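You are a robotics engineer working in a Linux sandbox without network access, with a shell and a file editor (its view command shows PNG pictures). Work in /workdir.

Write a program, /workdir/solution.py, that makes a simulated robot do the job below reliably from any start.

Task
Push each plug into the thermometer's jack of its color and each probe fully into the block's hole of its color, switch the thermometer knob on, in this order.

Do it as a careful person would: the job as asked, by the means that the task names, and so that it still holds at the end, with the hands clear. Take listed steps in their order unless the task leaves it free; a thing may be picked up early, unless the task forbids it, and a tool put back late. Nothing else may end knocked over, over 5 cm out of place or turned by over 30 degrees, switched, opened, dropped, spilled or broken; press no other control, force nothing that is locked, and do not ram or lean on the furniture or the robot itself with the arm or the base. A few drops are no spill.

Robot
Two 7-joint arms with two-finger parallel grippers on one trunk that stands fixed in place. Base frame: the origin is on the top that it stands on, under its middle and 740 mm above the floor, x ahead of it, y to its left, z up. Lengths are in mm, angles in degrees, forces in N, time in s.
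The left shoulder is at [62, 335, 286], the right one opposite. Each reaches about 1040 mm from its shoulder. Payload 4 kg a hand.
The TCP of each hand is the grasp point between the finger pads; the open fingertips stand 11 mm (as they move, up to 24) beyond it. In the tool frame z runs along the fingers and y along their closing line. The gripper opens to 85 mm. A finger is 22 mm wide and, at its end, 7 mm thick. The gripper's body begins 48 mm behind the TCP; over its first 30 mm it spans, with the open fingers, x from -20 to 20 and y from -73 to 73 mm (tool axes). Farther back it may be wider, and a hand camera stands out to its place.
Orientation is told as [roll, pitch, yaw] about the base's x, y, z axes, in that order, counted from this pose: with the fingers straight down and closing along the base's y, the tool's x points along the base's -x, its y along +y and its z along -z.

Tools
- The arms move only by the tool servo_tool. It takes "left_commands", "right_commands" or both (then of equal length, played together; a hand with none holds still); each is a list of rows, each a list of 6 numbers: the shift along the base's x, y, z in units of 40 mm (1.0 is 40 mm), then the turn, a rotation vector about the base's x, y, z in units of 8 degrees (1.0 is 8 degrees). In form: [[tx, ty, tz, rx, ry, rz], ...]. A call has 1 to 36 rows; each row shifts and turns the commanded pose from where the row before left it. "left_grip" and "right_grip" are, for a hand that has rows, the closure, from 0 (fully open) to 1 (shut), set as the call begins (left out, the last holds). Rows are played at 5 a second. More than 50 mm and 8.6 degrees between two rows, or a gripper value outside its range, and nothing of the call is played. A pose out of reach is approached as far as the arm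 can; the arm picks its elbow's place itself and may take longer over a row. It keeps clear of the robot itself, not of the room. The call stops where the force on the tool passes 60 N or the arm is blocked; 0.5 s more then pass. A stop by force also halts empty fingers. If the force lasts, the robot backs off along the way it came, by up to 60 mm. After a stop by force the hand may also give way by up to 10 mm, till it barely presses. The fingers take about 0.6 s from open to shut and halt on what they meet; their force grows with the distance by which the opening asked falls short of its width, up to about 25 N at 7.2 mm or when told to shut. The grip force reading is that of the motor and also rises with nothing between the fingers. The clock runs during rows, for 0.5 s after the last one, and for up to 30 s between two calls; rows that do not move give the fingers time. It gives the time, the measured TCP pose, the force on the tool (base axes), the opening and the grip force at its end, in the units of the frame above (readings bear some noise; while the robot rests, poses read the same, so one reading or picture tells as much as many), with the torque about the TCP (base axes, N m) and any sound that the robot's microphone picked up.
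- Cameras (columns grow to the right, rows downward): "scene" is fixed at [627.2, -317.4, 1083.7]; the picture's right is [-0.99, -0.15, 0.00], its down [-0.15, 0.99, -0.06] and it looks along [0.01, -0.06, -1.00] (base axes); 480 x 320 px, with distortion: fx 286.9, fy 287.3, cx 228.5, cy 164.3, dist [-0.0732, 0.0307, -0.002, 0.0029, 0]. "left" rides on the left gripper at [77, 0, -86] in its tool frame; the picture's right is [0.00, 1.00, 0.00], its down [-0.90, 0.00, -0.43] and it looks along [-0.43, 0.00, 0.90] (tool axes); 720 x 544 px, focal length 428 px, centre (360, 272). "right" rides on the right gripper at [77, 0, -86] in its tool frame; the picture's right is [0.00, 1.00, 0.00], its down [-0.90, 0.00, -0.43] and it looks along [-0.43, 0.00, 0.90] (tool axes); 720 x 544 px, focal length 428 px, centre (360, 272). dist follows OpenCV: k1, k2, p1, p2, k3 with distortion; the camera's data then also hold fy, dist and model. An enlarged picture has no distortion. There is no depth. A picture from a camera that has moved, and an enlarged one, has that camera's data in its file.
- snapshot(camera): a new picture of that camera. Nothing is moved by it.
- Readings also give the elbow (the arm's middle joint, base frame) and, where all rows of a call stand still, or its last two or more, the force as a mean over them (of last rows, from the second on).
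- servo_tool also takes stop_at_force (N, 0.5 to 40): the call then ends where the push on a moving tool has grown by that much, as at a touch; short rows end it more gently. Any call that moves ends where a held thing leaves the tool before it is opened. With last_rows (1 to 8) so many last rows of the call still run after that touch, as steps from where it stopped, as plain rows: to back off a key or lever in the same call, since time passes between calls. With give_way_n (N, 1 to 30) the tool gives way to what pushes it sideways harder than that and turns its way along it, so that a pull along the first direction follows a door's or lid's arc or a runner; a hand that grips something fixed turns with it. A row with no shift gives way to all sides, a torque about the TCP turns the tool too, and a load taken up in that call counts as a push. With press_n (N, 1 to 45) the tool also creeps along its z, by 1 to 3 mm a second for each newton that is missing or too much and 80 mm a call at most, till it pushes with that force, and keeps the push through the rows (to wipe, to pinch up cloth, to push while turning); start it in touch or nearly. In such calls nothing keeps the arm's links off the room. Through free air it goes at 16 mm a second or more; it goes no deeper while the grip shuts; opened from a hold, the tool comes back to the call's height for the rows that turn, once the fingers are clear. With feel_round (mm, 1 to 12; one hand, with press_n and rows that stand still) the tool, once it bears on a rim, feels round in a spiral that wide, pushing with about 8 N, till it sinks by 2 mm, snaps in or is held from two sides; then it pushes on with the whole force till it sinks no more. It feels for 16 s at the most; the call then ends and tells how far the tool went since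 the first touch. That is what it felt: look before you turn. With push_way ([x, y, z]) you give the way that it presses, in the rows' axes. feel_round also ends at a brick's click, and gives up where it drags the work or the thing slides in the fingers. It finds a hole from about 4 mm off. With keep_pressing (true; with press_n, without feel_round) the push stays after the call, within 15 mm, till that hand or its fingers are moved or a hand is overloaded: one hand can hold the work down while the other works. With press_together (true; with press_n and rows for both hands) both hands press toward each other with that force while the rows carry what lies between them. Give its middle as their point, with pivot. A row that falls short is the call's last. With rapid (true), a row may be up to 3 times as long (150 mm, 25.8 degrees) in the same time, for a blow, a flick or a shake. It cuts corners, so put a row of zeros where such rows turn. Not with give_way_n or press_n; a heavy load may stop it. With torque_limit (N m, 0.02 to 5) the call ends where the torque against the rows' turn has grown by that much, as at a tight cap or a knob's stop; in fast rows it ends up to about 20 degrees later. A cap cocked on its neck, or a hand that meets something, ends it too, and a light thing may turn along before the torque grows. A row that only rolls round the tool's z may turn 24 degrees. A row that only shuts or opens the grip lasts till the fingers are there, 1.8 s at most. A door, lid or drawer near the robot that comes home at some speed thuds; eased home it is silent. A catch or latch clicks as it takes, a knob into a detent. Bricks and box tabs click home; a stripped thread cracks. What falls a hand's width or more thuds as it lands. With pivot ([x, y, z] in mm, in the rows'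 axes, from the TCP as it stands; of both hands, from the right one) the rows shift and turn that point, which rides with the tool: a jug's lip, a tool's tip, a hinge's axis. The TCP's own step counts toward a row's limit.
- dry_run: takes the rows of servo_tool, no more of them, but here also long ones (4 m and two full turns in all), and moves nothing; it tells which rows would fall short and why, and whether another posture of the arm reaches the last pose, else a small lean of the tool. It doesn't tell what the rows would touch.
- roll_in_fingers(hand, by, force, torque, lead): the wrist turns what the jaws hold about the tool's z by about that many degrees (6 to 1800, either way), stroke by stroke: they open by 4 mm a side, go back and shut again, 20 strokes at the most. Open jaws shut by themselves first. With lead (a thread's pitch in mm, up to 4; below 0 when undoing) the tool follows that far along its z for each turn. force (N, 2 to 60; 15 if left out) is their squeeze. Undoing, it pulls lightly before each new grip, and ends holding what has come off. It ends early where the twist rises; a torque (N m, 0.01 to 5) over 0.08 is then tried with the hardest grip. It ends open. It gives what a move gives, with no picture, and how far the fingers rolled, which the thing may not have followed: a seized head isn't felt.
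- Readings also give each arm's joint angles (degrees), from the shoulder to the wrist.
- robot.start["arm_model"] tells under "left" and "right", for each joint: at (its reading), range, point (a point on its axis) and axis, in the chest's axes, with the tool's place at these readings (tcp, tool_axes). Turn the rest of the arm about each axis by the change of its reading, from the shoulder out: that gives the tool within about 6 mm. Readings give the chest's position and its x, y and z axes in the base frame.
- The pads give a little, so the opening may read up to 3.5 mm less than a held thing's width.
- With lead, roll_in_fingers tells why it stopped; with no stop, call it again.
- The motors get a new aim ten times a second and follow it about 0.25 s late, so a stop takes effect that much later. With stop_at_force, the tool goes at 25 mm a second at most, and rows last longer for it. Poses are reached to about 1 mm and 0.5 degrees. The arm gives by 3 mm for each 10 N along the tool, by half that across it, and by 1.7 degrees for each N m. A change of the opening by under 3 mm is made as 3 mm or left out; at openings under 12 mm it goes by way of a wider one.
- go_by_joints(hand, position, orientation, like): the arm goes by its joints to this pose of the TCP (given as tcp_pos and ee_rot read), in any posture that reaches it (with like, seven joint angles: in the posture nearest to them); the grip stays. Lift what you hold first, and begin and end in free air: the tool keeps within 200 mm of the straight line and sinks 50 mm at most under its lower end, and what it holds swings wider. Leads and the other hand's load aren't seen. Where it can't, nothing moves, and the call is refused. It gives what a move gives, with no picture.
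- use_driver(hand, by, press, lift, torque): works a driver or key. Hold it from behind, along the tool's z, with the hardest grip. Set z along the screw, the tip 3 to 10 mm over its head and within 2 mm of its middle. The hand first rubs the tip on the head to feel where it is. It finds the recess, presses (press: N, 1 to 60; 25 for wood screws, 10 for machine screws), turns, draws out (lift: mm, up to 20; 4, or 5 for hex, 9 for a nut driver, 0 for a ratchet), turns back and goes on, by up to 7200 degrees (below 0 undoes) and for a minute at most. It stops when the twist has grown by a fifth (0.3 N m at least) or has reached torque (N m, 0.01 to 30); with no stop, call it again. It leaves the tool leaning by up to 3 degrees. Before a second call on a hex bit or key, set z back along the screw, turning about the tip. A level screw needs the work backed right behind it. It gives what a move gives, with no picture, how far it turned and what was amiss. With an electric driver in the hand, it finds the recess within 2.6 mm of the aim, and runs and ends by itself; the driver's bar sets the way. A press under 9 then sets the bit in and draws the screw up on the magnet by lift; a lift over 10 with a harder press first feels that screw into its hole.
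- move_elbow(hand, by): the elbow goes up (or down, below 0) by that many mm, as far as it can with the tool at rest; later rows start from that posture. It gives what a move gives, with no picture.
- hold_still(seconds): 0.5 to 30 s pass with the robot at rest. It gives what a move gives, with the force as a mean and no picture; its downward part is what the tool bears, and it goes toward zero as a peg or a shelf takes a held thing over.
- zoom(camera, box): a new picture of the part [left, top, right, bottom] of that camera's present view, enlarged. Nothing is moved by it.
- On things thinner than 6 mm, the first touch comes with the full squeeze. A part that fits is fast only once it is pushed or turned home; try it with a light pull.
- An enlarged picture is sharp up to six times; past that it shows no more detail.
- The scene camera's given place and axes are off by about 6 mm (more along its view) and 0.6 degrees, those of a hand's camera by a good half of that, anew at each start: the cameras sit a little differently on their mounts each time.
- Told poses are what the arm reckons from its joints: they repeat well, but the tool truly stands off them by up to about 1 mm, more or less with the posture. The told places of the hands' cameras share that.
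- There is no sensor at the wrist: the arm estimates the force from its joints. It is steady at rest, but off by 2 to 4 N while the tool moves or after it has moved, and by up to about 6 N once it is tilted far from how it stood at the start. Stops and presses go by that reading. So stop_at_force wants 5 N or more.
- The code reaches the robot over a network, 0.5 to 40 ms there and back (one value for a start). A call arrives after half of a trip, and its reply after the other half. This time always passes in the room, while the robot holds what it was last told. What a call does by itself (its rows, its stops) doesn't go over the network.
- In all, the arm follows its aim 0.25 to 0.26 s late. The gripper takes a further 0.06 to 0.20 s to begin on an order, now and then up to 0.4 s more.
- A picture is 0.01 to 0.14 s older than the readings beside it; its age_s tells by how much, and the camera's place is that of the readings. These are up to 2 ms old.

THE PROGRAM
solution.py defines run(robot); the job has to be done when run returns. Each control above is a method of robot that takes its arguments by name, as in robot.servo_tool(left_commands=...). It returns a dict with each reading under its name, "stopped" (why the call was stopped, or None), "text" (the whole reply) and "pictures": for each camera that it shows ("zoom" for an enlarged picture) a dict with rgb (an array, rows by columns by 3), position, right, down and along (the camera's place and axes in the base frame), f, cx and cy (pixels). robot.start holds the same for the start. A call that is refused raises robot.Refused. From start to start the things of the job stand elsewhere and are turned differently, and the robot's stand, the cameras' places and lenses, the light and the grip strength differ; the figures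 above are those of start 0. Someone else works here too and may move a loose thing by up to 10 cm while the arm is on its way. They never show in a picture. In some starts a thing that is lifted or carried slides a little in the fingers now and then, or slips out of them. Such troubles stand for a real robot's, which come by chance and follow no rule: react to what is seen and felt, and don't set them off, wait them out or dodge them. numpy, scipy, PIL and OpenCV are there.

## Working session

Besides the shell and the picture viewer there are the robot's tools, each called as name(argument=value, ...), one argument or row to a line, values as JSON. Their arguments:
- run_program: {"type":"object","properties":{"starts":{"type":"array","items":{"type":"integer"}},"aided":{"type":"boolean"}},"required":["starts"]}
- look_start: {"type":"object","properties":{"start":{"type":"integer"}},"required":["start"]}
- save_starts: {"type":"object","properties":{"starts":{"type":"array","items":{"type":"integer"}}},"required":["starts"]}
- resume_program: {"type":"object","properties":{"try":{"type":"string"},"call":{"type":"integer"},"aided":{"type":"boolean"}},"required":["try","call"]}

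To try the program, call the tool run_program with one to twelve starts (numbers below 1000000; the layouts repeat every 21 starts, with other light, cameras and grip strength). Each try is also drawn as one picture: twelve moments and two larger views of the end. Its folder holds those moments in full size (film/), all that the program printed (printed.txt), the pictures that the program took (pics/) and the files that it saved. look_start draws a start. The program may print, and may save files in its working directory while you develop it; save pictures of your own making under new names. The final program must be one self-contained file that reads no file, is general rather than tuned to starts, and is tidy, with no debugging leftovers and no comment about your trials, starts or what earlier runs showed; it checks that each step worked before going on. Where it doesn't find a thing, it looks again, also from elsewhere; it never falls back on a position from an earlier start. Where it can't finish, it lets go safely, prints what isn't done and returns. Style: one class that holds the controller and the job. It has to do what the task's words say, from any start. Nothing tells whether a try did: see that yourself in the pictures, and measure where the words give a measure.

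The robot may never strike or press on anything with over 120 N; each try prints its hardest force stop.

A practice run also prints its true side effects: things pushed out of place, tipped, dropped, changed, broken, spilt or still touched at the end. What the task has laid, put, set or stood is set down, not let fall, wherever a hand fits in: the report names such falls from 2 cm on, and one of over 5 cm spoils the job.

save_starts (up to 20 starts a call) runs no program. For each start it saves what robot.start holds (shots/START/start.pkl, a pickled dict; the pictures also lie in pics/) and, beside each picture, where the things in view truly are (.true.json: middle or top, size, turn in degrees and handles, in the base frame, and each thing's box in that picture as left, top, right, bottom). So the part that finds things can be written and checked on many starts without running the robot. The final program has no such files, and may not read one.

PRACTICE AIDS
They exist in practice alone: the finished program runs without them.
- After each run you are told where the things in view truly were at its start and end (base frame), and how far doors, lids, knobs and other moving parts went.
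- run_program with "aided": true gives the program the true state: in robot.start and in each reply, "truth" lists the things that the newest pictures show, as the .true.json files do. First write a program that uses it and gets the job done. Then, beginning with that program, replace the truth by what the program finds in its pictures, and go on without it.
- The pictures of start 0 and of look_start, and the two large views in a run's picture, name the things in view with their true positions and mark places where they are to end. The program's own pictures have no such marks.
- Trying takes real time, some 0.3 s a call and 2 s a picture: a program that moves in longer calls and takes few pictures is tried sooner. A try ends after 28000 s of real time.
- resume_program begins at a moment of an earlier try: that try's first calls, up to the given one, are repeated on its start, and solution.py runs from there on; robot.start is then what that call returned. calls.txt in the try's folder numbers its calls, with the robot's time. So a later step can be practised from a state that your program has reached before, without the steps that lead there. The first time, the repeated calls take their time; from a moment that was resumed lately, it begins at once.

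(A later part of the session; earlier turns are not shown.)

```bash
cd /workdir && cat src/a_head.py src/a2_init.py src/b_geom.py && cat build.sh
```

```text
"""Plugs five leads into a thermometer, stands their probes in a block and switches it on.

The right arm does the work and finds everything with its hand camera. A plug or probe (a
"part") is gripped from above with the hand leaning toward its cord, so that it can be stood
upright with the hand clear of the work. A part that lies out of reach for that grip is first
fetched and laid down in front of the thermometer. Lengths are in mm and angles in degrees.
"""
from contextlib import suppress
from itertools import product
from types import SimpleNamespace as Record

import cv2
import numpy as np
from scipy.optimize import least_squares
from scipy.spatial.transform import Rotation

UP = np.array([0.0, 0.0, 1.0])


class ThermometerJob:
    # Each colour's hue, its tolerance and its vividness, in log-chroma.
    COLOURS = {"red": (8, 26, 0.62), "yellow": (265, 32, 0.42), "green": (200, 36, 0.50),
               "blue": (132, 28, 0.40), "purple": (70, 32, 0.50)}
    # Blurred against wood, these colours pass through grey and lose so many pixels at an edge.
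    THINNING = {"blue": 0.7}
    # The parts: radius and half length of the body, and length of the pin or needle.
    PARTS = {"plug": Record(radius=6.0, half=14.0, pin=14.0),
             "probe": Record(radius=7.0, half=20.0, pin=70.0)}
    # Thermometer and block: height, and reach in front of and behind the row of sockets.
    RACKS = {"plug": Record(top=34.0, front=84.0, back=20.0),
             "probe": Record(top=80.0, front=30.0, back=30.0)}
    RACK_HALF, SOCKET_STEP, DISC_RADIUS = 115.0, 42.0, 14.0
    KNOB_PLACE, KNOB_TOP = (78.0, -52.0), 53.0
    TABLE_DEPTH = 425.0
    # How far apart a lead's ends may be with its cord slack, and how high the parts are carried.
    SLACK_REACH, CARRY_HEIGHT = 270.0, {"plug": 110.0, "probe": 190.0}
    CAMERA = np.array([77.0, 0.0, -86.0])
    # A part that sticks in its socket is rocked through these tilts: away from the hand, and sideways.
    ROCKING = ((1.5, 0), (4, 0), (7, 0), (2, 2.5), (2, -2.5), (-2, 0), (-5, 0), (1.5, 0))

    class Setback(Exception):
        """A step did not work out and has to be tried afresh."""

    def __init__(self, robot):
        self.robot = robot
        model = robot.start["arm_model"]["right"]
        joints = np.array(model["point"] + [model["tcp"]]) + robot.start["chest position"]
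        self.shoulder = np.array([*joints[0, :2], joints[1, 2]])
        self.upper, self.fore, self.hand = np.linalg.norm(np.diff(joints[1::2], axis=0), axis=1)
        self.mount = np.zeros(6)
        self.table, self.overview = None, []
        self.held, self.held_width, self.source, self.upward, self.snapped = None, 0.0, None, None, False
        self.racks, self.loose, self.seated, self.missed = {}, {}, set(), []
        self.read(robot.start)

    # ------------------------------------------------------------------ geometry

    @staticmethod
    def unit(vector):
        return vector / np.linalg.norm(vector, axis=-1, keepdims=True)

    @staticmethod
    def heading(angle):
        angle = np.radians(angle)
        return np.stack([np.cos(angle), np.sin(angle), np.zeros_like(angle)], -1)

    @staticmethod
    def bearing(vector):
        return float(np.degrees(np.arctan2(vector[1], vector[0])))

    @staticmethod
    def wrap(angle):
        return (angle + 180) % 360 - 180

    @staticmethod
    def turn(axis, angle):
        return Rotation.from_rotvec(np.radians(angle) * np.asarray(axis, float)).as_matrix()

    @staticmethod
    def angle_between(a, b):
        return float(np.degrees(np.arctan2(np.linalg.norm(np.cross(a, b)), a @ b)))

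    @staticmethod
    def leaning(axis, side, lean):
        """Tool axes for a hand on `side` of a rod, leaning toward `axis`, its camera's side."""
        cos, sin = np.cos(np.radians(lean)), np.sin(np.radians(lean))
        x, z = axis * cos - side * sin, -side * cos - axis * sin
        return np.stack([x, np.cross(z, x), z], 1)

    def on_rack(self, rack, along, behind=0.0):
        """A point of a rack's top, measured from the middle of its row of sockets."""
        return rack.centre + along * self.heading(rack.yaw) + behind * self.heading(rack.yaw + 90)

    def socket(self, rack, colour):
        return self.on_rack(rack, (rack.order.index(colour) - 2) * self.SOCKET_STEP)

#!/bin/bash
cd /workdir/src
cat a_head.py a2_init.py b_geom.py c_see.py d_move.py e_job.py > ../tmp/job.py
if [ "$1" = final ]; then cp ../tmp/job.py ../solution.py; else cat ../tmp/job.py z_dev.py $1 > ../solution.py; fi
python3 -m py_compile ../solution.py && wc -l ../solution.py
```

```bash
cd /workdir && cat src/d_move.py
```

```text
    # ------------------------------------------------------------------ reach and clearance

    def posture(self, pose, spare=0.0):
        """Joint angles for a pose with the forearm unrolled; None near a limit or singularity."""
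        tcp, axes = pose
        line = tcp - self.hand * axes[:, 2] - self.shoulder
        reach = np.linalg.norm(line)
        if not 300 < reach < self.upper + self.fore - 9 - spare:
            return None
        at_shoulder, at_wrist = (np.degrees(np.arccos((a * a + reach ** 2 - b * b) / (2 * a * reach)))
                                 for a, b in ((self.upper, self.fore), (self.fore, self.upper)))
        bend = self.angle_between(line, axes[:, 2]) - at_wrist
        if not -40 < bend < 112 - spare / 2:
            return None
        hinge = self.unit(np.cross(line, axes[:, 2]))
        arm = self.turn(hinge, -at_shoulder) @ line / reach
        roll = np.degrees(np.arctan2(axes[:, 0] @ hinge, -axes[:, 1] @ hinge))
        if abs(roll) > 160 - spare or arm[2] < -0.2:
            return None
        swing = self.bearing(arm)
        twist = np.degrees(np.arctan2(hinge @ np.cross(self.heading(swing + 90), arm),
                                      hinge @ self.heading(swing + 90)))
        return np.array([swing, self.angle_between(arm, UP), twist, at_shoulder + at_wrist, 0, bend, roll])

    def strain(self, pose):
        """A cost for poses close to the shoulder or with a straight wrist, where the arm writhes."""
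        joints = self.posture(pose)
        return 1.5 * max(0, joints[3] - 108) + 0.5 * max(0, 10 - joints[5])

    def hand_balls(self, opening):
        """Balls (x, y, z, radius in the tool frame) that cover the fingers, and the rest."""
        tip, half = self.finger_reach(opening), opening / 2
        fingers = [(x, side * (half + 3.5), tip - z, 4.5)
                   for x, side, z in product((-7, 0, 7), (-1, 1), (4, 12, 20, 28))]
        body = [(0, side * y, z, radius) for side in (-1, 1) for y, z, radius in (
            (half + 9, tip - 32, 12), (half + 17, tip - 54, 14), (half / 2 + 38, -55, 15),
            (52, -74, 17), (24, -68, 21), (0, -68, 21))]
        body += [(x, y, z, 6) for x, y, z in product((75, 93), (-9, 9), (-106, -84))]
        body += [(58, y, -148, 26) for y in (-26, 0, 26)]
        body += [(-42, y, z, 15) for y, z in product((-10, 10), (-97, -120))]
        body += [(0, 0, -z, 46) for z in range(125, 330, 40)]
        return np.array(fingers, float), np.array(body, float)

    def rod_distance(self, points, part):
        """How far points are from a part's surface."""
        size = self.PARTS[part.kind]
        offset = points - part.centre
        along = offset @ part.axis
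        return np.min([np.linalg.norm(offset - np.clip(along, low, high)[:, None] * part.axis, axis=1) - radius
                       for low, high, radius in ((3 - size.half, size.half, size.radius),
                                                 (-size.half - size.pin, size.half + 10, 2.2))], 0)

    def clearance(self, pose, balls, table=True):
        """The least gap between balls on the tool and the table, wall, racks and seated parts."""
        points = pose[0] + balls[:, :3] @ pose[1].T
        gaps = [points[:, 2] if table else np.full(len(points), np.inf)]
        if self.table:
            inward = (points - self.table.front) @ self.table.inward
            gaps.append(self.TABLE_DEPTH - inward)
            # Nothing is known of the room beside the table, so the arm does not stretch out there.
            gaps.append(np.maximum(inward + 110, 850 - np.linalg.norm((points - self.shoulder)[:, :2], axis=1)))
        boxes = [(self.on_rack(rack, 0, (rack.back - rack.front) / 2), rack.yaw, self.RACK_HALF,
                  (rack.back + rack.front) / 2, rack.top) for rack in self.racks.values()]
        if "plug" in self.racks:
            meter = self.racks["plug"]
            boxes.append((self.on_rack(meter, *self.KNOB_PLACE), meter.yaw, 8, 15, self.KNOB_TOP))
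        for centre, yaw, length, width, top in boxes:
            local = np.abs((points - centre) @ self.turn(UP, yaw)) - (length, width, 0)
            local[:, 2] = points[:, 2] - top
            gaps.append(np.linalg.norm(np.maximum(local, 0), axis=1) + np.minimum(local.max(1), 0))
        gaps += [self.rod_distance(points, self.seated_part(*name)) for name in self.seated]
        return float((np.min(gaps, 0) - balls[:, 3]).min())

    @staticmethod
    def between(start, end, about, step, turn=7.5):
        """Poses from after `start` up to `end` that carry the tool's point `about` straight."""
        first, last = (tcp + axes @ about for tcp, axes in (start, end))
        spin = Rotation.from_matrix(end[1] @ start[1].T).as_rotvec(degrees=True)
        length = np.linalg.norm(last - first) + np.radians(np.linalg.norm(spin)) * np.linalg.norm(about)
        count = int(max(1, np.ceil(length / step), np.ceil(np.linalg.norm(spin) / turn)))
        shares = np.arange(1, count + 1) / count
        turned = Rotation.from_rotvec(np.outer(shares, spin), degrees=True).as_matrix() @ start[1]
        return [(first + share * (last - first) - axes @ about, axes) for share, axes in zip(shares, turned)]

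    def drawn_in(self, poses, about, centre, limit):
        """The poses, shifted level so that the tool's point `about` strays no farther from
        `centre` than `limit`, or than it is in the first or last of them."""
        offsets = [tcp + axes @ about - centre for tcp, axes in poses]
        limit = max(limit, np.linalg.norm(offsets[0]), np.linalg.norm(offsets[-1]))
        excess = [np.linalg.norm(offset[:2]) - np.sqrt(max(limit ** 2 - offset[2] ** 2, 0)) for offset in offsets]
        return [(tcp - max(over, 0) * self.unit(offset * (1, 1, 0)), axes)
                for (tcp, axes), offset, over in zip(poses, offsets, excess)]

    def route(self, goal, height):
        """Poses that lead to the goal at `height` or as much above it as needed; None if none."""
        start, balls = (self.tcp, self.axes), np.vstack(self.hand_balls(self.opening))
        if self.held:
            size = self.PARTS[self.held.kind]
            rod = self.held.centre + np.outer(np.linspace(2 - size.half - size.pin, size.half, 9), self.held.axis)
            balls = np.vstack([balls, np.c_[rod, np.full(9, 3.0)]])
        margin = min(8.0, self.clearance(start, balls) - 1.5, self.clearance(goal, balls) - 1.5)
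        middle = (start[0] + goal[0]) / 2
        outward = self.unit((middle - self.shoulder) * (1, 1, 0))
        upright = (self.shoulder * (1, 1, 0) + outward * min(540, (middle - self.shoulder) @ outward)
                   + middle[2] * UP, self.leaning(outward, UP, 0))
        for via, rise, draw in product(([], [upright]), (0, 30, 70, 120, 180), (0, 60)):
            level = max(height, min(start[0][2], goal[0][2])) + rise
            stops = [start]
            for tcp, axes in [start] + via + [goal]:
                lift = max(level - tcp[2], 0)
                back = self.unit((self.shoulder - tcp) * (1, 1, 0)) * min(draw, lift / 2)
                stops.append((tcp + lift * UP + back, axes))
            stops.append(goal)
            poses = [start] + [pose for a, b in zip(stops, stops[1:]) if a[0] is not b[0]
                               for pose in self.between(a, b, np.zeros(3), 22 if self.held else 36)]
            poses = self.drawn_in(poses, -self.hand * UP, self.shoulder, self.upper + self.fore - 25)
            if self.held and (self.held.colour, "plug") in self.seated:
                poses = self.drawn_in(poses, self.held.centre + 30 * self.held.axis,
                                      self.socket(self.racks["plug"], self.held.colour) + 40 * UP, self.SLACK_REACH)
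            poses = [pose for a, b in zip(poses, poses[1:]) for pose in self.between(a, b, np.zeros(3), 45, 8)]
            joints = [self.posture(pose) for pose in poses]
            wound = np.sum(self.wrap(np.diff([self.bearing(axes[:, 1]) for _, axes in poses])))
            if (all(q is not None for q in joints[6:] + joints[-1:]) and not (self.held and abs(wound) > 190)
                    and np.all(np.abs(np.diff([q[6] for q in joints if q is not None])) < 60)
                    and all(self.clearance(pose, balls) >= margin for pose in poses)):
                return poses
        return None

    # ------------------------------------------------------------------ motion

    def read(self, reply):
        self.tcp = np.array(reply["right_tcp_pos"], float)
        self.axes = (Rotation.from_euler("xyz", reply["right_ee_rot"], degrees=True).as_matrix()
                     @ np.diag([-1.0, 1.0, -1.0]))
        self.opening, self.joints = reply["right_grip_width"], reply["right_joint angles"]
        self.force = np.array(reply["right_force"], float)
        return reply

    def play(self, poses, rest=0, **options):
        """Leads the tool through poses, then rests for some rows. Returns the last reply."""
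        rows, (tcp, axes) = [], (self.tcp, self.axes)
        for pose in poses:
            spin = Rotation.from_matrix(pose[1] @ axes.T).as_rotvec(degrees=True)
            rows.append([*((pose[0] - tcp) / 40).tolist(), *(spin / 8).tolist()])
            tcp, axes = pose
        rows += [[0.0] * 6] * rest
        for first in range(0, len(rows), 36):
            reply = self.read(self.robot.servo_tool(right_commands=rows[first:first + 36], **options))
            self.snapped |= "snap" in reply["text"]
            if reply["stopped"]:
                break
        return reply

    def move(self, pose, step=20.0, about=(0.0, 0.0, 0.0), **options):
        return self.play(self.between((self.tcp, self.axes), pose, np.array(about), step), **options)

    def shift(self, offset, step=20.0, **options):
        return self.move((self.tcp + offset, self.axes), step, **options)

    def settle(self, pose, about):
        """Moves to a pose and trims what the arm misses sideways at the tool's point `about`."""
        self.move(pose, about=about, rest=1)
        for _ in range(2):
            miss = (pose[0] + pose[1] @ about - self.tcp - self.axes @ about) * (1, 1, 0)
            if np.linalg.norm(miss) < 0.8:
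                break
            self.shift(miss, rest=1)

    def open_to(self, width):
        return self.play([], rest=3, right_grip=float(np.clip(1 - width / 85, 0, 1)))

    def ease_off(self):
        """Takes back a press, which otherwise outlasts its call."""
        self.play([], rest=6, press_n=4, push_way=[0, 0, -1])

    def lower(self, depth, early):
        """Lowers the hand till it touches something. True if it did.

        The force reading can jump as the arm sets off, so a touch in the first `early` mm
        only counts when it comes again.
        """
        top = self.tcp[2]
        for _ in range(3):
            touched = self.shift((top - depth - self.tcp[2]) * UP, 3, stop_at_force=6)["stopped"]
            if not touched or top - self.tcp[2] > early:
                break
        return bool(touched)

    def travel(self, goal, height=0.0):
        """Goes to a pose by a clear route."""
        for _ in range(5):
            poses = self.route(goal, height)
            if poses:
                stopped = self.play(poses, rest=1)["stopped"] or ""
                self.check_hold()
                if np.linalg.norm(self.tcp - goal[0]) < 5 and np.trace(self.axes.T @ goal[1]) > 2.997:
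                    return
                # A tug of the cord reads as if the part had left the fingers.
                if "left the tool" in stopped:
                    continue
            self.unwind(self.tcp * (1, 1, 0) + max(self.tcp[2], 190) * UP, self.axes)
        raise self.Setback("the hand does not get where it is sent")

    def unwind(self, tcp, axes):
        """Lifts the hand and takes it to a pose, or near it, with the arm in its usual posture."""
        self.shift(max(0, 190 - self.tcp[2]) * UP)
        angles = Rotation.from_matrix(axes @ np.diag([-1.0, 1.0, -1.0])).as_euler("xyz", degrees=True)
        for draw in (0, 60, 120):
            place = tcp + draw * self.unit((self.shoulder - tcp) * (1, 1, 0))
            joints = self.posture((place, axes))
            if joints is None:
                continue
            for like in (joints.tolist(), self.joints):
                with suppress(self.robot.Refused):
                    self.read(self.robot.go_by_joints(hand="right", position=place.tolist(),
                                                      orientation=angles.tolist(), like=like))
                    return

    def go_home(self):
        """Takes the empty hand up and back over the table's edge, with the elbow overhead."""
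        outward = self.unit((self.racks["plug"].centre - self.shoulder) * (1, 1, 0))
        home = self.shoulder + 390 * outward + 50 * UP, self.leaning(outward, UP, 0)
        with suppress(self.Setback):
            self.travel(home, self.safe_height())
        if np.abs(self.posture(home) - self.joints).max() > 60:
            self.unwind(*home)

    def check_hold(self):
        if self.held and self.opening < 0.6 * self.held_width:
            raise self.Setback("it slipped from the fingers")

    # ------------------------------------------------------------------ looking about

    def look(self):
        return self.view_of(self.robot.snapshot(camera="right")["pictures"]["right"])

    def safe_height(self):
        """How high the empty hand travels to pass over the cords of what is seated."""
        return max([120.0] + [self.RACKS[kind].top + 150 for _, kind in self.seated])

    def look_at(self, target, distance, tilt=12.0, swing=0.0):
        """Takes a picture of a place from about that distance, tilt and swing round it."""
        home = self.table.yaw - 90 if self.table else self.bearing(self.shoulder - target)
        balls = np.vstack(self.hand_balls(self.opening))
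        choices = product((0, 40, 90, 160), (0, -12, 12, 24), (0, -25, 25, -50, 50, -75))
        for farther, steeper, aside in sorted(choices, key=lambda c: c[0] / 3 + abs(c[1]) + abs(c[2]) / 3):
            side, slant = self.heading(home + swing + aside), np.radians(tilt + steeper)
            axes = self.leaning(UP, side, 74.5 - tilt - steeper)
            camera = target + (distance + farther) * (UP * np.cos(slant) + side * np.sin(slant))
            pose = camera - axes @ self.CAMERA, axes
            if (self.posture(pose, 10) is not None and self.clearance(pose, balls) > 30
                    and self.route(pose, self.safe_height())):
                self.travel(pose, self.safe_height())
                return self.look()
        raise self.Setback("no place to look from")

    def update_racks(self, view):
        """Measures anew the racks that the view shows, and returns their kinds."""
        seen = set()
        for kind, rack in self.racks.items():
            for half in (10, 130):
                found = self.find_rack(view, kind, rack.centre, half, rack)
                found = found and self.refine_rack(view, found)
                if found:
                    self.racks[kind] = found
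                    seen.add(kind)
                    break
        return seen

    def survey(self):
        """Finds the thermometer, the block and the table, and calibrates the hand camera."""
        for direction in (5, -20, 30, 5):
            target = (self.shoulder + 520 * self.heading(direction)) * (1, 1, 0)
            view = self.look_at(target, 520, 10 if direction else 25)
            racks = {kind: self.find_rack(view, kind, target, 320) for kind in self.RACKS}
            table = all(racks.values()) and self.find_table(view, racks["plug"])
            if table:
                break
        else:
            raise self.Setback("the thermometer and the block are not to be seen")
        self.racks, self.table = racks, table
        views, sightings = [view], [(view, rack) for rack in racks.values()]
        for distance, tilt, swing in ((300, 15, 0), (300, 8, 45), (280, 25, -60), (240, 42, 0)):
            views.append(self.look_at(sum(rack.centre for rack in self.racks.values()) / 2, distance, tilt, swing))
            sightings += [(views[-1], self.racks[kind]) for kind in self.update_racks(views[-1])]
        mount, error = self.calibrate(sightings)
        if error > 1.2:
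            raise self.Setback("the pictures of the sockets do not agree")
        self.mount = mount
        for view in views:
            view.origin, view.axes = self.mounted(view, mount)
        self.update_racks(views[1])
        self.table = self.find_table(views[0], self.racks["plug"]) or self.table

    def note_parts(self, view, colours):
        """Remembers where the view shows loose parts, and returns the names of those."""
        found = {}
        for colour in colours:
            for part in reversed(self.find_parts(view, colour)):
                found[colour, part.kind] = part
        self.loose.update(found)
        return set(found)

    def table_point(self, along, inward):
        """A point of the table, measured along it from the thermometer and in from its edge."""
        middle = (self.racks["plug"].centre - self.table.front) @ self.table.along
        return self.table.front + (middle + along) * self.table.along + inward * self.table.inward

    def sweep(self, wanted):
        """Looks over the table, part by part, till all the wanted parts have been seen."""
        self.loose, self.overview = {}, []
        if self.joints[1] < -20:
            self.go_home()
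        for along, inward, distance, tilt, swing in ((-90, 190, 460, 8, 0), (230, 180, 430, 15, -30),
                                                     (0, 230, 380, 0, 0), (-200, 200, 380, 15, 40),
                                                     (380, 220, 400, 20, -45), (0, 80, 380, 25, 0)):
            view = self.look_at(self.table_point(along, inward), distance, tilt, swing)
            self.update_racks(view)
            self.note_parts(view, self.COLOURS)
            self.overview.append(view)
            if set(wanted) <= set(self.loose):
                break
```

```bash
cd /workdir && head -c 29000 src/e_job.py
```

```text
    # ------------------------------------------------------------------ gripping

    def grip(self, part, lean, twist, slide, roll=0):
        """A grip from above, with the pads' lowest corner just clear of what the part lies on.

        The hand leans toward the cord, is twisted about the vertical and rolled about the part.
        It grips at `slide` from the middle of the body, which may be out on the pin. Twisted by
        a right angle, it grips the body's two ends above the pin, which needs no room beside it;
        `slide` then sets it off sideways.
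        """
        size = self.PARTS[part.kind]
        side = self.unit(UP - part.axis * part.axis[2])
        along = self.turn(side, twist) @ part.axis
        axes = self.leaning(along, self.turn(along, roll) @ side, lean)
        if abs(twist) == 90:
            square, width, leeway, opening = twist, 2 * size.half, 7.0, 2 * size.half + 14
            spot, point = part.centre, np.array([slide, 0, self.finger_reach(width) + 0.55 * size.radius])
        else:
            square, width, leeway = 180 * round(twist / 180), 2 * size.radius if slide > -size.half - 8 else 4.0, 1.2
            skew = np.radians(abs(twist - square))
            opening = width / np.cos(skew) + 20 * np.tan(skew) + (7 if roll else 11)
            cos, sin = np.cos(np.radians(lean)), np.sin(np.radians(lean))
            x = np.clip(lean / 6, -6, 6) if abs(lean) < 50 else np.sign(lean) * 7.5
            depth = size.radius - 0.7 - (opening / 2 + 6) * np.tan(np.radians(abs(roll)))
            spot, point = part.centre + slide * part.axis, np.array([x, 0, 24 + (11 * abs(sin) - x * sin - depth) / cos])
        return Record(lean=lean, twist=twist, square=square, slide=slide, roll=roll, point=point, width=width,
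                      leeway=leeway, opening=opening, spot=spot, pose=(spot - axes @ point, axes))

    def in_tool(self, part, pose):
        return Record(colour=part.colour, kind=part.kind, centre=(part.centre - pose[0]) @ pose[1],
                      axis=part.axis @ pose[1])

    def in_room(self, part, pose):
        return Record(colour=part.colour, kind=part.kind, centre=pose[0] + pose[1] @ part.centre,
                      axis=pose[1] @ part.axis)

    def grip_risk(self, part, grip, views, spare=3):
        """What the fingers would meet besides the part: other parts, and cords in the views."""
        fingers, body = self.hand_balls(grip.opening)
        above = grip.pose[0] + 55 * UP, grip.pose[1]
        if self.posture(grip.pose, 2 * spare) is None or self.posture(above, 2 * spare) is None:
            return None
        grip.room = min(self.clearance(grip.pose, body) - 1,
                        self.clearance((grip.pose[0] + spare * UP, grip.pose[1]), fingers, False) + 2)
        if grip.room < spare:
            return None
        closing = grip.pose[1][:, 1]
        ground = (grip.spot - 3 * UP + np.linspace(-1, 1, 25)[:, None, None] * closing * (grip.opening / 2 + 8)
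                  + np.linspace(-9, 9, 9)[None, :, None] * np.cross(closing, UP))
        risk = self.strain(grip.pose) + sum(25 for miss in self.missed if np.linalg.norm(grip.spot - miss) < 5)
        risk += sum(10 * max(0, 4 - self.rod_distance(ground.reshape(-1, 3), other).min())
                    for name, other in self.loose.items() if name != (part.colour, part.kind))
        for view in views:
            beside = self.outside(view.origin, self.unit(ground - view.origin).reshape(-1, 3), part) > 2
            risk += 250 / len(views) * sum(np.mean(self.sample(view, mask, ground).ravel() * (beside | (name != part.colour)))
                                           for name, mask in view.masks.items())
        return risk

    def choose_grip(self, part, view, final):
        """The best grip for seating a part (`final`) or for merely moving it; None if none."""
        if final:
            slides = (6, 3) if part.kind == "plug" else (7, 0, 12, -7)
            options = [(abs(lean - 33) * 0.8 + abs(twist) * 0.7 + abs(slide - slides[0]) * 0.6, lean, twist, slide)
                       for lean, twist, slide in product((33, 28, 38, 23), (0, -10, 10, -20, 20), slides)]
        else:
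            slides = (0, 6, -6) if part.kind == "plug" else (0, -9, 9, -35, -48, -62)
            options = [(abs(lean) * 0.15 + abs(twist) * 0.6 + abs(slide) * 0.4 + abs(roll) * 2 + flip / 20,
                        lean, twist + flip, slide, roll)
                       for lean, twist, slide, flip, roll in product(
                           (0, -20, 20, -35, 35, -45, -55, 50), (0, -15, 15, -28, 28, -40, 40, -50, 50),
                           slides, (0, 180), (0, -12, 12))
                       if not roll or abs(twist) < 20 and slide > -10]
            options += [(55 + abs(lean) * 0.2 + abs(slide), lean, twist, slide, 0)
                        for lean, twist, slide in product((0, -7, 7, -15, 15, -25, 25), (-90, 90), (0, -6, 6))]
        best = None
        for cost, *option in sorted(options):
            if best and cost >= best.cost:
                break
            grip = self.grip(part, *option)
            risk = self.grip_risk(part, grip, [view])
            if risk is not None and (best is None or cost + risk < best.cost):
                best, grip.cost = grip, cost + risk
        return best

    def inspect(self, name):
        """A close look at a loose part where it was last seen; it is sought if it has gone."""
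        for _ in range(3):
            if name not in self.loose:
                self.sweep([name])
            if name in self.loose:
                view = self.look_at(self.loose[name].centre, 250, 8)
                self.update_racks(view)
                if name in self.note_parts(view, self.COLOURS):
                    return self.loose[name], view
                del self.loose[name]
        raise self.Setback("it is not to be seen")

    def hover(self, part, view, grip):
        """Goes over a part and checks its place from there. Returns the part as it then appears."""
        self.open_to(max(grip.opening, 45))
        self.travel((grip.pose[0] + 55 * UP, grip.pose[1]), self.safe_height())
        views = [view, self.look()]
        flat, guesses = self.fit_lying(views, part, False), [part]
        if flat.misfit > 0.3:
            ray = (view.origin - part.centre) / (view.origin - part.centre)[2]
            guesses += [Record(colour=part.colour, kind=part.kind, centre=part.centre + rise * ray,
                               axis=self.unit(self.heading(self.bearing(part.axis)) + slope * UP))
                        for rise, slope in product((-15, 0, 15, 30, 50), (-0.6, 0, 0.6))]
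        size = self.PARTS[part.kind]
        raised = [fit for fit in (self.fit_lying(views, guess, True) for guess in guesses)
                  if fit.centre[2] > size.radius + size.half * abs(fit.axis[2]) - 2 and fit.misfit < flat.misfit - 0.04]
        found = min([flat] + raised, key=lambda fit: fit.misfit)
        if found.missing > 0.45:
            raise self.Setback("it no longer lies where it was seen")
        return found

    def pick(self, part, grip):
        """Grips a part from just above it and lifts it."""
        self.open_to(grip.opening)
        self.settle((grip.pose[0] + 16 * UP, grip.pose[1]), grip.point)
        if self.lower(19, 8):
            self.shift(0.7 * UP)
        self.play([], rest=4, right_grip=1.0)
        if not grip.width - 2 < self.opening < grip.width + grip.leeway:
            self.missed.append(grip.spot)
            self.open_to(grip.opening)
            self.shift(-55 * self.axes[:, 2])
            raise self.Setback("the fingers did not close on it alone")
        straight = self.grip(part, grip.lean, grip.square, grip.slide, grip.roll)
        self.held = self.in_tool(part, (straight.pose[0] + self.tcp - grip.pose[0], straight.pose[1]))
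        self.held.centre[1], self.held_width = 0.0, grip.width
        self.source, self.upward = part, self.axes[2]
        self.loose.pop((part.colour, part.kind), None)
        self.shift(45 * UP, 12)
        self.check_hold()

    def take(self, name, for_seating):
        """Finds a part and picks it up. Returns whether the grip serves for seating it,
        or None where it cannot be gripped."""
        part, view = self.inspect(name)
        for _ in range(3):
            final = for_seating and self.choose_grip(part, view, True)
            grip = final or self.choose_grip(part, view, False)
            if grip is None:
                return None
            seen, part = part, self.hover(part, view, grip)
            grip = self.grip(part, grip.lean, grip.twist, grip.slide, grip.roll)
            if np.linalg.norm(part.centre - seen.centre) < 6 and self.grip_risk(part, grip, [], 0) is not None:
                self.pick(part, grip)
                return bool(final)
        raise self.Setback("it lies otherwise than it seemed")

    def laying(self, part):
        """The grip in which the hand lays what it holds as `part`, leaning as it did to take it."""
        side = self.unit(np.cross(self.held.axis, self.upward))
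        axes = (np.stack([part.axis, np.cross(part.axis, UP), UP], 1)
                @ np.stack([self.held.axis, side, np.cross(side, self.held.axis)]))
        return Record(pose=(part.centre - axes @ self.held.centre, axes), opening=self.held_width + 14,
                      spot=part.centre + (20 * UP - self.held.centre) @ self.held.axis * part.axis)

    def draw_forward(self):
        """Draws a plug taken up beside the racks forward, so its cord does not ride over the block."""
        inward = (self.source.centre - self.table.front) @ self.table.inward
        if self.held.kind == "plug" and inward > 170:
            pose = self.tcp - (inward - 120) * self.table.inward, self.axes
            if self.posture(pose) is not None and self.route(pose, 0):
                self.travel(pose)

    def lay_down(self):
        """Lays the held part on a free spot before the thermometer, where it can be regripped."""
        size = self.PARTS[self.held.kind]
        now = self.in_room(self.held, (self.tcp, self.axes))
        source = self.source.centre + 60 * self.source.axis
        cord = self.bearing(source - self.table_point(0, 60))
        spots = []
        for along, inward, yaw in product(range(-200, 181, 20), range(50, 111, 10), range(-15, 196, 15)):
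            part = Record(colour=now.colour, kind=now.kind, axis=self.heading(self.table.yaw + yaw),
                          centre=self.table_point(along, inward) + size.radius * UP)
            line = part.centre + np.outer(np.linspace(-size.half - size.pin, size.half + 35, 12), part.axis)
            edge = ((line - self.table.front) @ self.table.inward).min()
            if edge < 25 or any(self.within(rack, line, 22).any() for rack in self.racks.values()):
                continue
            crowd = sum(max(0, 35 - self.rod_distance(line, other).min()) for other in self.loose.values())
            spots.append((0.5 * abs(self.wrap(self.table.yaw + yaw - cord)) + 2 * crowd + max(0, 55 - edge)
                          + 0.12 * np.linalg.norm(part.centre - source)
                          + max(0, 50 - np.linalg.norm(part.centre - self.source.centre)), len(spots), part))
        best = None
        for cost, _, part in sorted(spots):
            if best and cost >= best[0]:
                break
            turned = [Record(**{**vars(part), "axis": self.turn(UP, angle) @ part.axis}) for angle in (-20, 0, 20)]
            grips = [self.grip(other, 28, 0, 6) for other in turned] + [self.laying(part)]
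            risks = [self.grip_risk(other, grip, self.overview) for other, grip in zip(turned + [part], grips)]
            if None in risks:
                continue
            cost += np.mean(risks) + 3 * max(0, 12 - min(grip.room for grip in grips[:3]))
            above = grips[-1].pose[0] + 30 * UP, grips[-1].pose[1]
            if (best is None or cost < best[0]) and self.route(above, self.CARRY_HEIGHT[part.kind]):
                best = cost, part, above
        if best is None:
            raise self.Setback("there is no free spot to lay it down")
        _, part, above = best
        self.travel(above, self.CARRY_HEIGHT[part.kind])
        self.let_go(part)

    def let_go(self, part):
        """Lowers the held part on to the table, to lie as `part`, and draws the hand away."""
        height = self.in_room(self.held, (self.tcp, self.axes)).centre[2] - part.centre[2]
        self.lower(height + 6, height - 8)
        self.loose[part.colour, part.kind], self.held = part, None
        self.open_to(self.held_width + 14)
        self.shift(-30 * self.axes[:, 2] + 45 * UP)

    def tow(self, name):
        """Draws a lead whose one end is out of reach toward the robot by its other end."""
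        other = name[0], "plug" if name[1] == "probe" else "probe"
        if other in self.seated or self.take(other, False) is None:
            raise self.Setback("there is no way to grip it")
        self.lay_down()
        self.loose.pop(name, None)

    # ------------------------------------------------------------------ seating

    def tip(self, part):
        size = self.PARTS[part.kind]
        return part.centre - (size.half + size.pin) * part.axis

    def tip_height(self, hole):
        return (self.tcp + self.axes @ self.tip(self.held))[2] - hole[2]

    def upright(self, point, back):
        """The pose that stands the held part upright, tip at a point, with the hand toward `back`."""
        side = self.unit(np.cross((0, 1, 0), self.held.axis))
        axes = (np.stack([UP, back, np.cross(UP, back)], 1)
                @ np.stack([self.held.axis, side, np.cross(self.held.axis, side)]))
        return point - axes @ self.tip(self.held), axes

    def approach_side(self, hole):
        """The level direction from which the hand best comes to a socket."""
        balls = np.vstack(self.hand_balls(2 * self.PARTS[self.held.kind].radius + 12))
        options = []
        for swing in range(-40, 61, 10):
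            back = self.heading(self.racks[self.held.kind].yaw - 90 + swing)
            poses = [self.upright(hole + offset, back) for offset in
                     (-self.PARTS[self.held.kind].pin * UP, 30 * UP, 60 * UP + 60 * back)]
            gap = self.clearance((poses[0][0] + 2 * UP, poses[0][1]), balls)
            if gap > -3 and all(self.posture(pose, 10) is not None for pose in poses):
                options.append((abs(swing) + 12 * max(0, 3 - gap), swing, back))
        if not options:
            raise self.Setback("the hand cannot come to its socket")
        return min(options)[2]

    def touch_top(self, hole, back, sides):
        """Feels for the rack's top beside a hole, and corrects the held part's place by it.

        What a picture leaves open is the distance, so the part is shifted along the line of sight.
        """
        heights = []
        for side in sides:
            self.move(self.upright(hole + 11 * UP + 6.5 * side * np.cross(UP, back), back), about=self.tip(self.held))
            unloaded = self.force[2]
            if not self.lower(26, 5):
                raise self.Setback("its tip does not meet the socket")
            heights.append(self.tip_height(hole) + 0.15 * (self.force[2] - unloaded))
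            self.shift(5 * UP)
        sight = self.unit(self.tip(self.held) - self.CAMERA)
        self.held.centre = self.held.centre - sight * min(heights) / (self.axes @ sight)[2]

    def brush(self, hole, back, radius):
        """Pushes cords away from a hole with the held part's tip, in a spiral just over the top."""
        tcp, axes = self.upright(hole + 0.8 * UP, back)
        self.settle((tcp, axes), self.tip(self.held))
        turns = np.linspace(0, 3, 46)
        spiral = np.minimum(turns / 2, 1)[:, None] * radius * self.heading(self.bearing(back) + 360 * turns)
        self.play([(tcp + offset, axes) for offset in spiral])
        self.shift(15 * UP)

    def aim(self, brushing):
        """Brings the held part's tip just over its socket, and returns the socket's place.

        Cords are first brushed off the socket if `brushing`, a radius, says so or one shows there.
        """
        colour, kind = self.held.colour, self.held.kind
        for farther in (0, 50):
            hole = self.socket(self.racks[kind], colour)
            back = self.approach_side(hole)
            poses = [self.upright(hole + (55 + farther / 2) * UP + distance * back, back)
                     for distance in range((90 if kind == "plug" else 145) + farther, 40, -15)]
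            self.travel(next((pose for pose in poses if self.posture(pose, 10) is not None), poses[-1]),
                        self.CARRY_HEIGHT[kind])
            first = self.look()
            if kind in self.update_racks(first):
                break
        hole, brushed = self.socket(self.racks[kind], colour), 0
        for chance in range(5, -1, -1):
            back = self.approach_side(hole)
            offset = 7 * np.cross(UP, back) + 5 * back if kind == "probe" else -4 * back
            self.travel(self.upright(hole + 24 * UP + offset, back), self.tcp[2])
            second = self.look()
            seen = self.find_hole(second, colour, hole)
            hole = hole if seen is None else seen
            before, part = self.tip(self.held), self.fit_held(first, second, hole)
            if part.misfit > 250:
                raise self.Setback("it does not sit well in the fingers")
            self.held = self.in_tool(part, second.tool)
            if chance and np.linalg.norm(np.cross(self.tip(self.held) - before, self.held.axis)) > 5:
                continue
            if not brushing and brushed < 2 and self.cord_near(second, colour, hole):
                brushing = 12 if kind == "plug" else 14 + 8 * brushed
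            self.touch_top(hole, back, (1, -1) if brushing else (-1,))
            if not (brushing and chance):
                break
            self.brush(hole, back, brushing)
            brushing, brushed = 0, brushed + 1
        self.settle(self.upright(hole + 4 * UP, back), self.tip(self.held))
        return hole

    def enter(self, hole):
        """Lowers the held part's tip and feels it into the hole. True if it went in."""
        height, inside = self.tip_height(hole), -3.5 if self.held.kind == "plug" else -6.5
        if not self.lower(height + 9, height - 3) or self.tip_height(hole) < inside:
            return True
        rim = self.tcp[2]
        self.play([], rest=3, press_n=10, feel_round=4, push_way=[0, 0, -1])
        return self.tip_height(hole) < inside and rim - self.tcp[2] > 2.5

    def press_home(self, hole, force, unloaded):
        """Presses the held part down, yielding to side forces, and rocks it while it sticks."""
        pin, share = self.PARTS[self.held.kind].pin, 1.0 if self.held.kind == "plug" else 0.5
        if self.tip_height(hole) > 12 - pin:
            self.shift(-(self.tip_height(hole) + pin - 6) * UP, 4, stop_at_force=12)
        ahead = self.unit(self.axes[:, 2] * (1, 1, 0))
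        tilts = [share * (pitch * np.cross(UP, ahead) + roll * ahead) for pitch, roll in self.ROCKING]
        rocked = np.zeros(3)
        for _ in range(16):
            spin = Rotation.from_rotvec(tilts[0] - rocked, degrees=True).as_matrix()
            give = np.clip((self.force - unloaded) * (0.4, 0.4, 0), -1.5, 1.5)
            pose, rocked, height = (hole + spin @ (self.tcp - hole) + give, spin @ self.axes), tilts[0], self.tcp[2]
            self.play(self.between((self.tcp, self.axes), pose, np.zeros(3), 2, 1.5), rest=5,
                      press_n=force + unloaded[2], push_way=[0, 0, -1])
            if self.force[2] - unloaded[2] < 0.7 * force or self.snapped and height - self.tcp[2] > 2:
                continue
            if self.snapped or len(tilts) == 1 or self.tip_height(hole) < -pin - 4:
                break
            tilts.pop(0)
        self.ease_off()

    def release(self, back):
        """Lets go of a part in its socket and draws back. Returns how far it stands out, if seen."""
        (colour, kind), self.held = (self.held.colour, self.held.kind), None
        self.seated.add((colour, kind))
        self.open_to(self.held_width + 13)
        self.shift(10 * UP)
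        self.shift(-45 * self.axes[:, 2])
        sightings = [self.look()]
        self.update_racks(sightings[0])
        sightings = [(sightings[0], self.racks[kind])]
        end = self.seated_part(colour, kind).centre + self.PARTS[kind].half * UP
        poses = [(end + 38 * UP + distance * back, self.leaning(UP, back, lean))
                 for lean, distance in product((16, 24, 32), (120, 90))]
        self.move(next((pose for pose in poses if self.posture(pose, 6) is not None), (self.tcp, self.axes)), rest=1)
        view = self.look()
        self.update_racks(view)
        return self.standing_out(sightings + [(view, self.racks[kind])], colour, kind)

    def finish(self, hole):
        """Checks that the held part is home, and presses it again if not.

        Returns True with the hand clear, or False with the part in the hand, to be drawn out.
        """
        held, back = self.held, self.unit(-self.axes[:, 2] * (1, 1, 0))
        for force in (19, 23, None):
            axes, home = self.axes, self.tcp - (self.tip_height(hole) + self.PARTS[held.kind].pin) * UP
            out = self.release(back)
            print(held.colour, self.snapped, out, end="; ")
            if (out is None and self.snapped) or (out is not None and out < 1.6):
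                return True
            if out is None:
                self.seated.remove((held.colour, held.kind))
                raise self.Setback("it did not stay in its socket")
            # A plug that has snapped in holds harder than the thermometer weighs.
            if force is None and self.snapped and held.kind == "plug":
                print(f"The {held.colour} plug has snapped in but may stand {out} mm proud.")
                return True
            self.move((home + (out + 10) * UP - 45 * axes[:, 2], axes))
            self.settle((home + out * UP, axes), np.zeros(3))
            unloaded = self.force
            self.play([], rest=4, right_grip=1.0)
            self.held = held
            self.seated.remove((held.colour, held.kind))
            if force is None or self.snapped and held.kind == "probe":
                return False
            self.press_home(hole, force, unloaded)

    def draw_out(self, hole):
        """Lifts the held part out of its socket, yielding to side forces."""
        self.ease_off()
        for _ in range(12):
            rise = min(28 - self.tip_height(hole), 20)
            if rise < 3:
                break
            self.shift(rise * UP, 5, give_way_n=4)
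        self.check_hold()

    def seat(self):
        """Stands the held part over its socket, pushes it home and lets go of it."""
        colour, kind = self.held.colour, self.held.kind
        self.draw_forward()
        for brushing in (0, 0, 12, 12) if kind == "plug" else (0, 16, 22, 28, 20, 28):
            hole, self.snapped, unloaded = self.aim(brushing), False, self.force
            if self.enter(hole):
                self.press_home(hole, 16, unloaded)
                out = 0 if self.snapped else self.standing_out([(self.look(), self.racks[kind])], colour, kind)
                if out is not None and out < self.PARTS[kind].pin - 4 and self.finish(hole):
                    return
            self.draw_out(hole)
        raise self.Setback("it does not go home")

    def install(self, name):
        """Seats one part, after laying it down in a better place where that is needed."""
        self.open_to(85)
        self.sweep([name])
        for _ in range(4):
            final = self.take(name, True)
            if final:
                return self.seat()
            if final is None:
                self.tow(name)
            else:
                self.lay_down()
        raise self.Setback("it does not come to lie well")

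    def recover(self):
        """After a setback, lays down what the hand still holds."""
        if self.held and self.opening > 0.6 * self.held_width:
            self.lay_down()
        self.held = None

    def install_all(self, names):
        """Seats the parts in turn. One that fails twice waits till the others are done."""
        for _ in range(3):
            for name, _ in product(names, range(2)):
                if name not in self.seated:
                    try:
                        self.install(name)
                    except self.Setback as trouble:
                        print(f"The {name[0]} {name[1]}: {trouble}.")
                        self.recover()
        if not self.seated.issuperset(names):
            raise self.Setback("a part could not be seated")

    def lead_order(self):
        """The colours, side by side and from the thermometer outward, so that no cord is drawn
        over a plug that still lies on the table."""
        meter = self.racks["plug"]
        self.sweep([(colour, "plug") for colour in meter.order])
        along = {colour: (part.centre - meter.centre) @ self.table.along
                 for kind in ("probe", "plug") for (colour, other), part in self.loose.items() if other == kind}
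        return sorted(meter.order, key=lambda colour: (along.get(colour, np.inf) > 0, abs(along.get(colour, np.inf))))

    # ------------------------------------------------------------------ the knob

    def find_knob(self):
        """The knob's top, and how far it is turned from ON, by the white mark on its bar."""
        meter = self.racks["plug"]
        view = self.look_at(self.on_rack(meter, *self.KNOB_PLACE), 230, 10)
        self.update_racks(view)
        meter = self.racks["plug"]
        top = self.on_rack(meter, *self.KNOB_PLACE) + (self.KNOB_TOP - meter.top) * UP
        centres = self.plane_grid(top, 3, 0.5).reshape(-1, 1, 3)
        best = (0.0,)
        for angle in range(-30, 121):
            along, across = self.heading(meter.yaw + angle), self.heading(meter.yaw + angle + 90)
            line = centres + np.outer(np.arange(3, 12.5), along)
            mark, left, right = (self.sample(view, view.shade, line + side * across) for side in (0, 3, -3))
            contrast = np.minimum(mark - np.maximum(left, right), 1.5).mean(1)
            best = max(best, (contrast.max(), angle, *centres[contrast.argmax(), 0]))
        if best[0] < 0.3:
            raise self.Setback("the knob's mark is not to be seen")
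        return top, best[1]

    def switch_on(self):
        """Turns the knob by its bar till its mark points at ON."""
        for _ in range(4):
            self.open_to(85)
            top, angle = self.find_knob()
            if abs(angle) < 10:
                return
            self.open_to(30)
            for flip in (0, 180):
                poses = [(top + 17 * UP, self.leaning(self.heading(self.racks["plug"].yaw + flip + now), UP, 0))
                         for now in (angle, -4)]
                if all(self.posture(pose, 10) is not None for pose in poses):
                    break
            self.travel((poses[0][0] + 45 * UP, poses[0][1]), self.safe_height())
            self.settle((poses[0][0] + 14 * UP, poses[0][1]), np.zeros(3))
            self.look()
            if not self.lower(14, 14):
                self.play([], rest=4, right_grip=1.0)
                self.play(self.between((self.tcp, self.axes), poses[1], np.zeros(3), 20, 4), torque_limit=0.5)
                self.open_to(30)
            self.shift(70 * UP)
        raise self.Setback("the knob does not turn to ON")

    def run(self):
        self.robot.go_by_joints(hand="left", position=[150, 20, 420], orientation=[0, 0, -30],
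                                like=[70, 0, 0, 100, 0, 80, 120])
        self.survey()
        order = self.lead_order()
        self.install_all([(colour, "plug") for colour in order])
        self.install_all([(colour, "probe") for colour in reversed(order)])
        self.switch_on()
        self.go_home()


def run(robot):
    ThermometerJob(robot).run()
```

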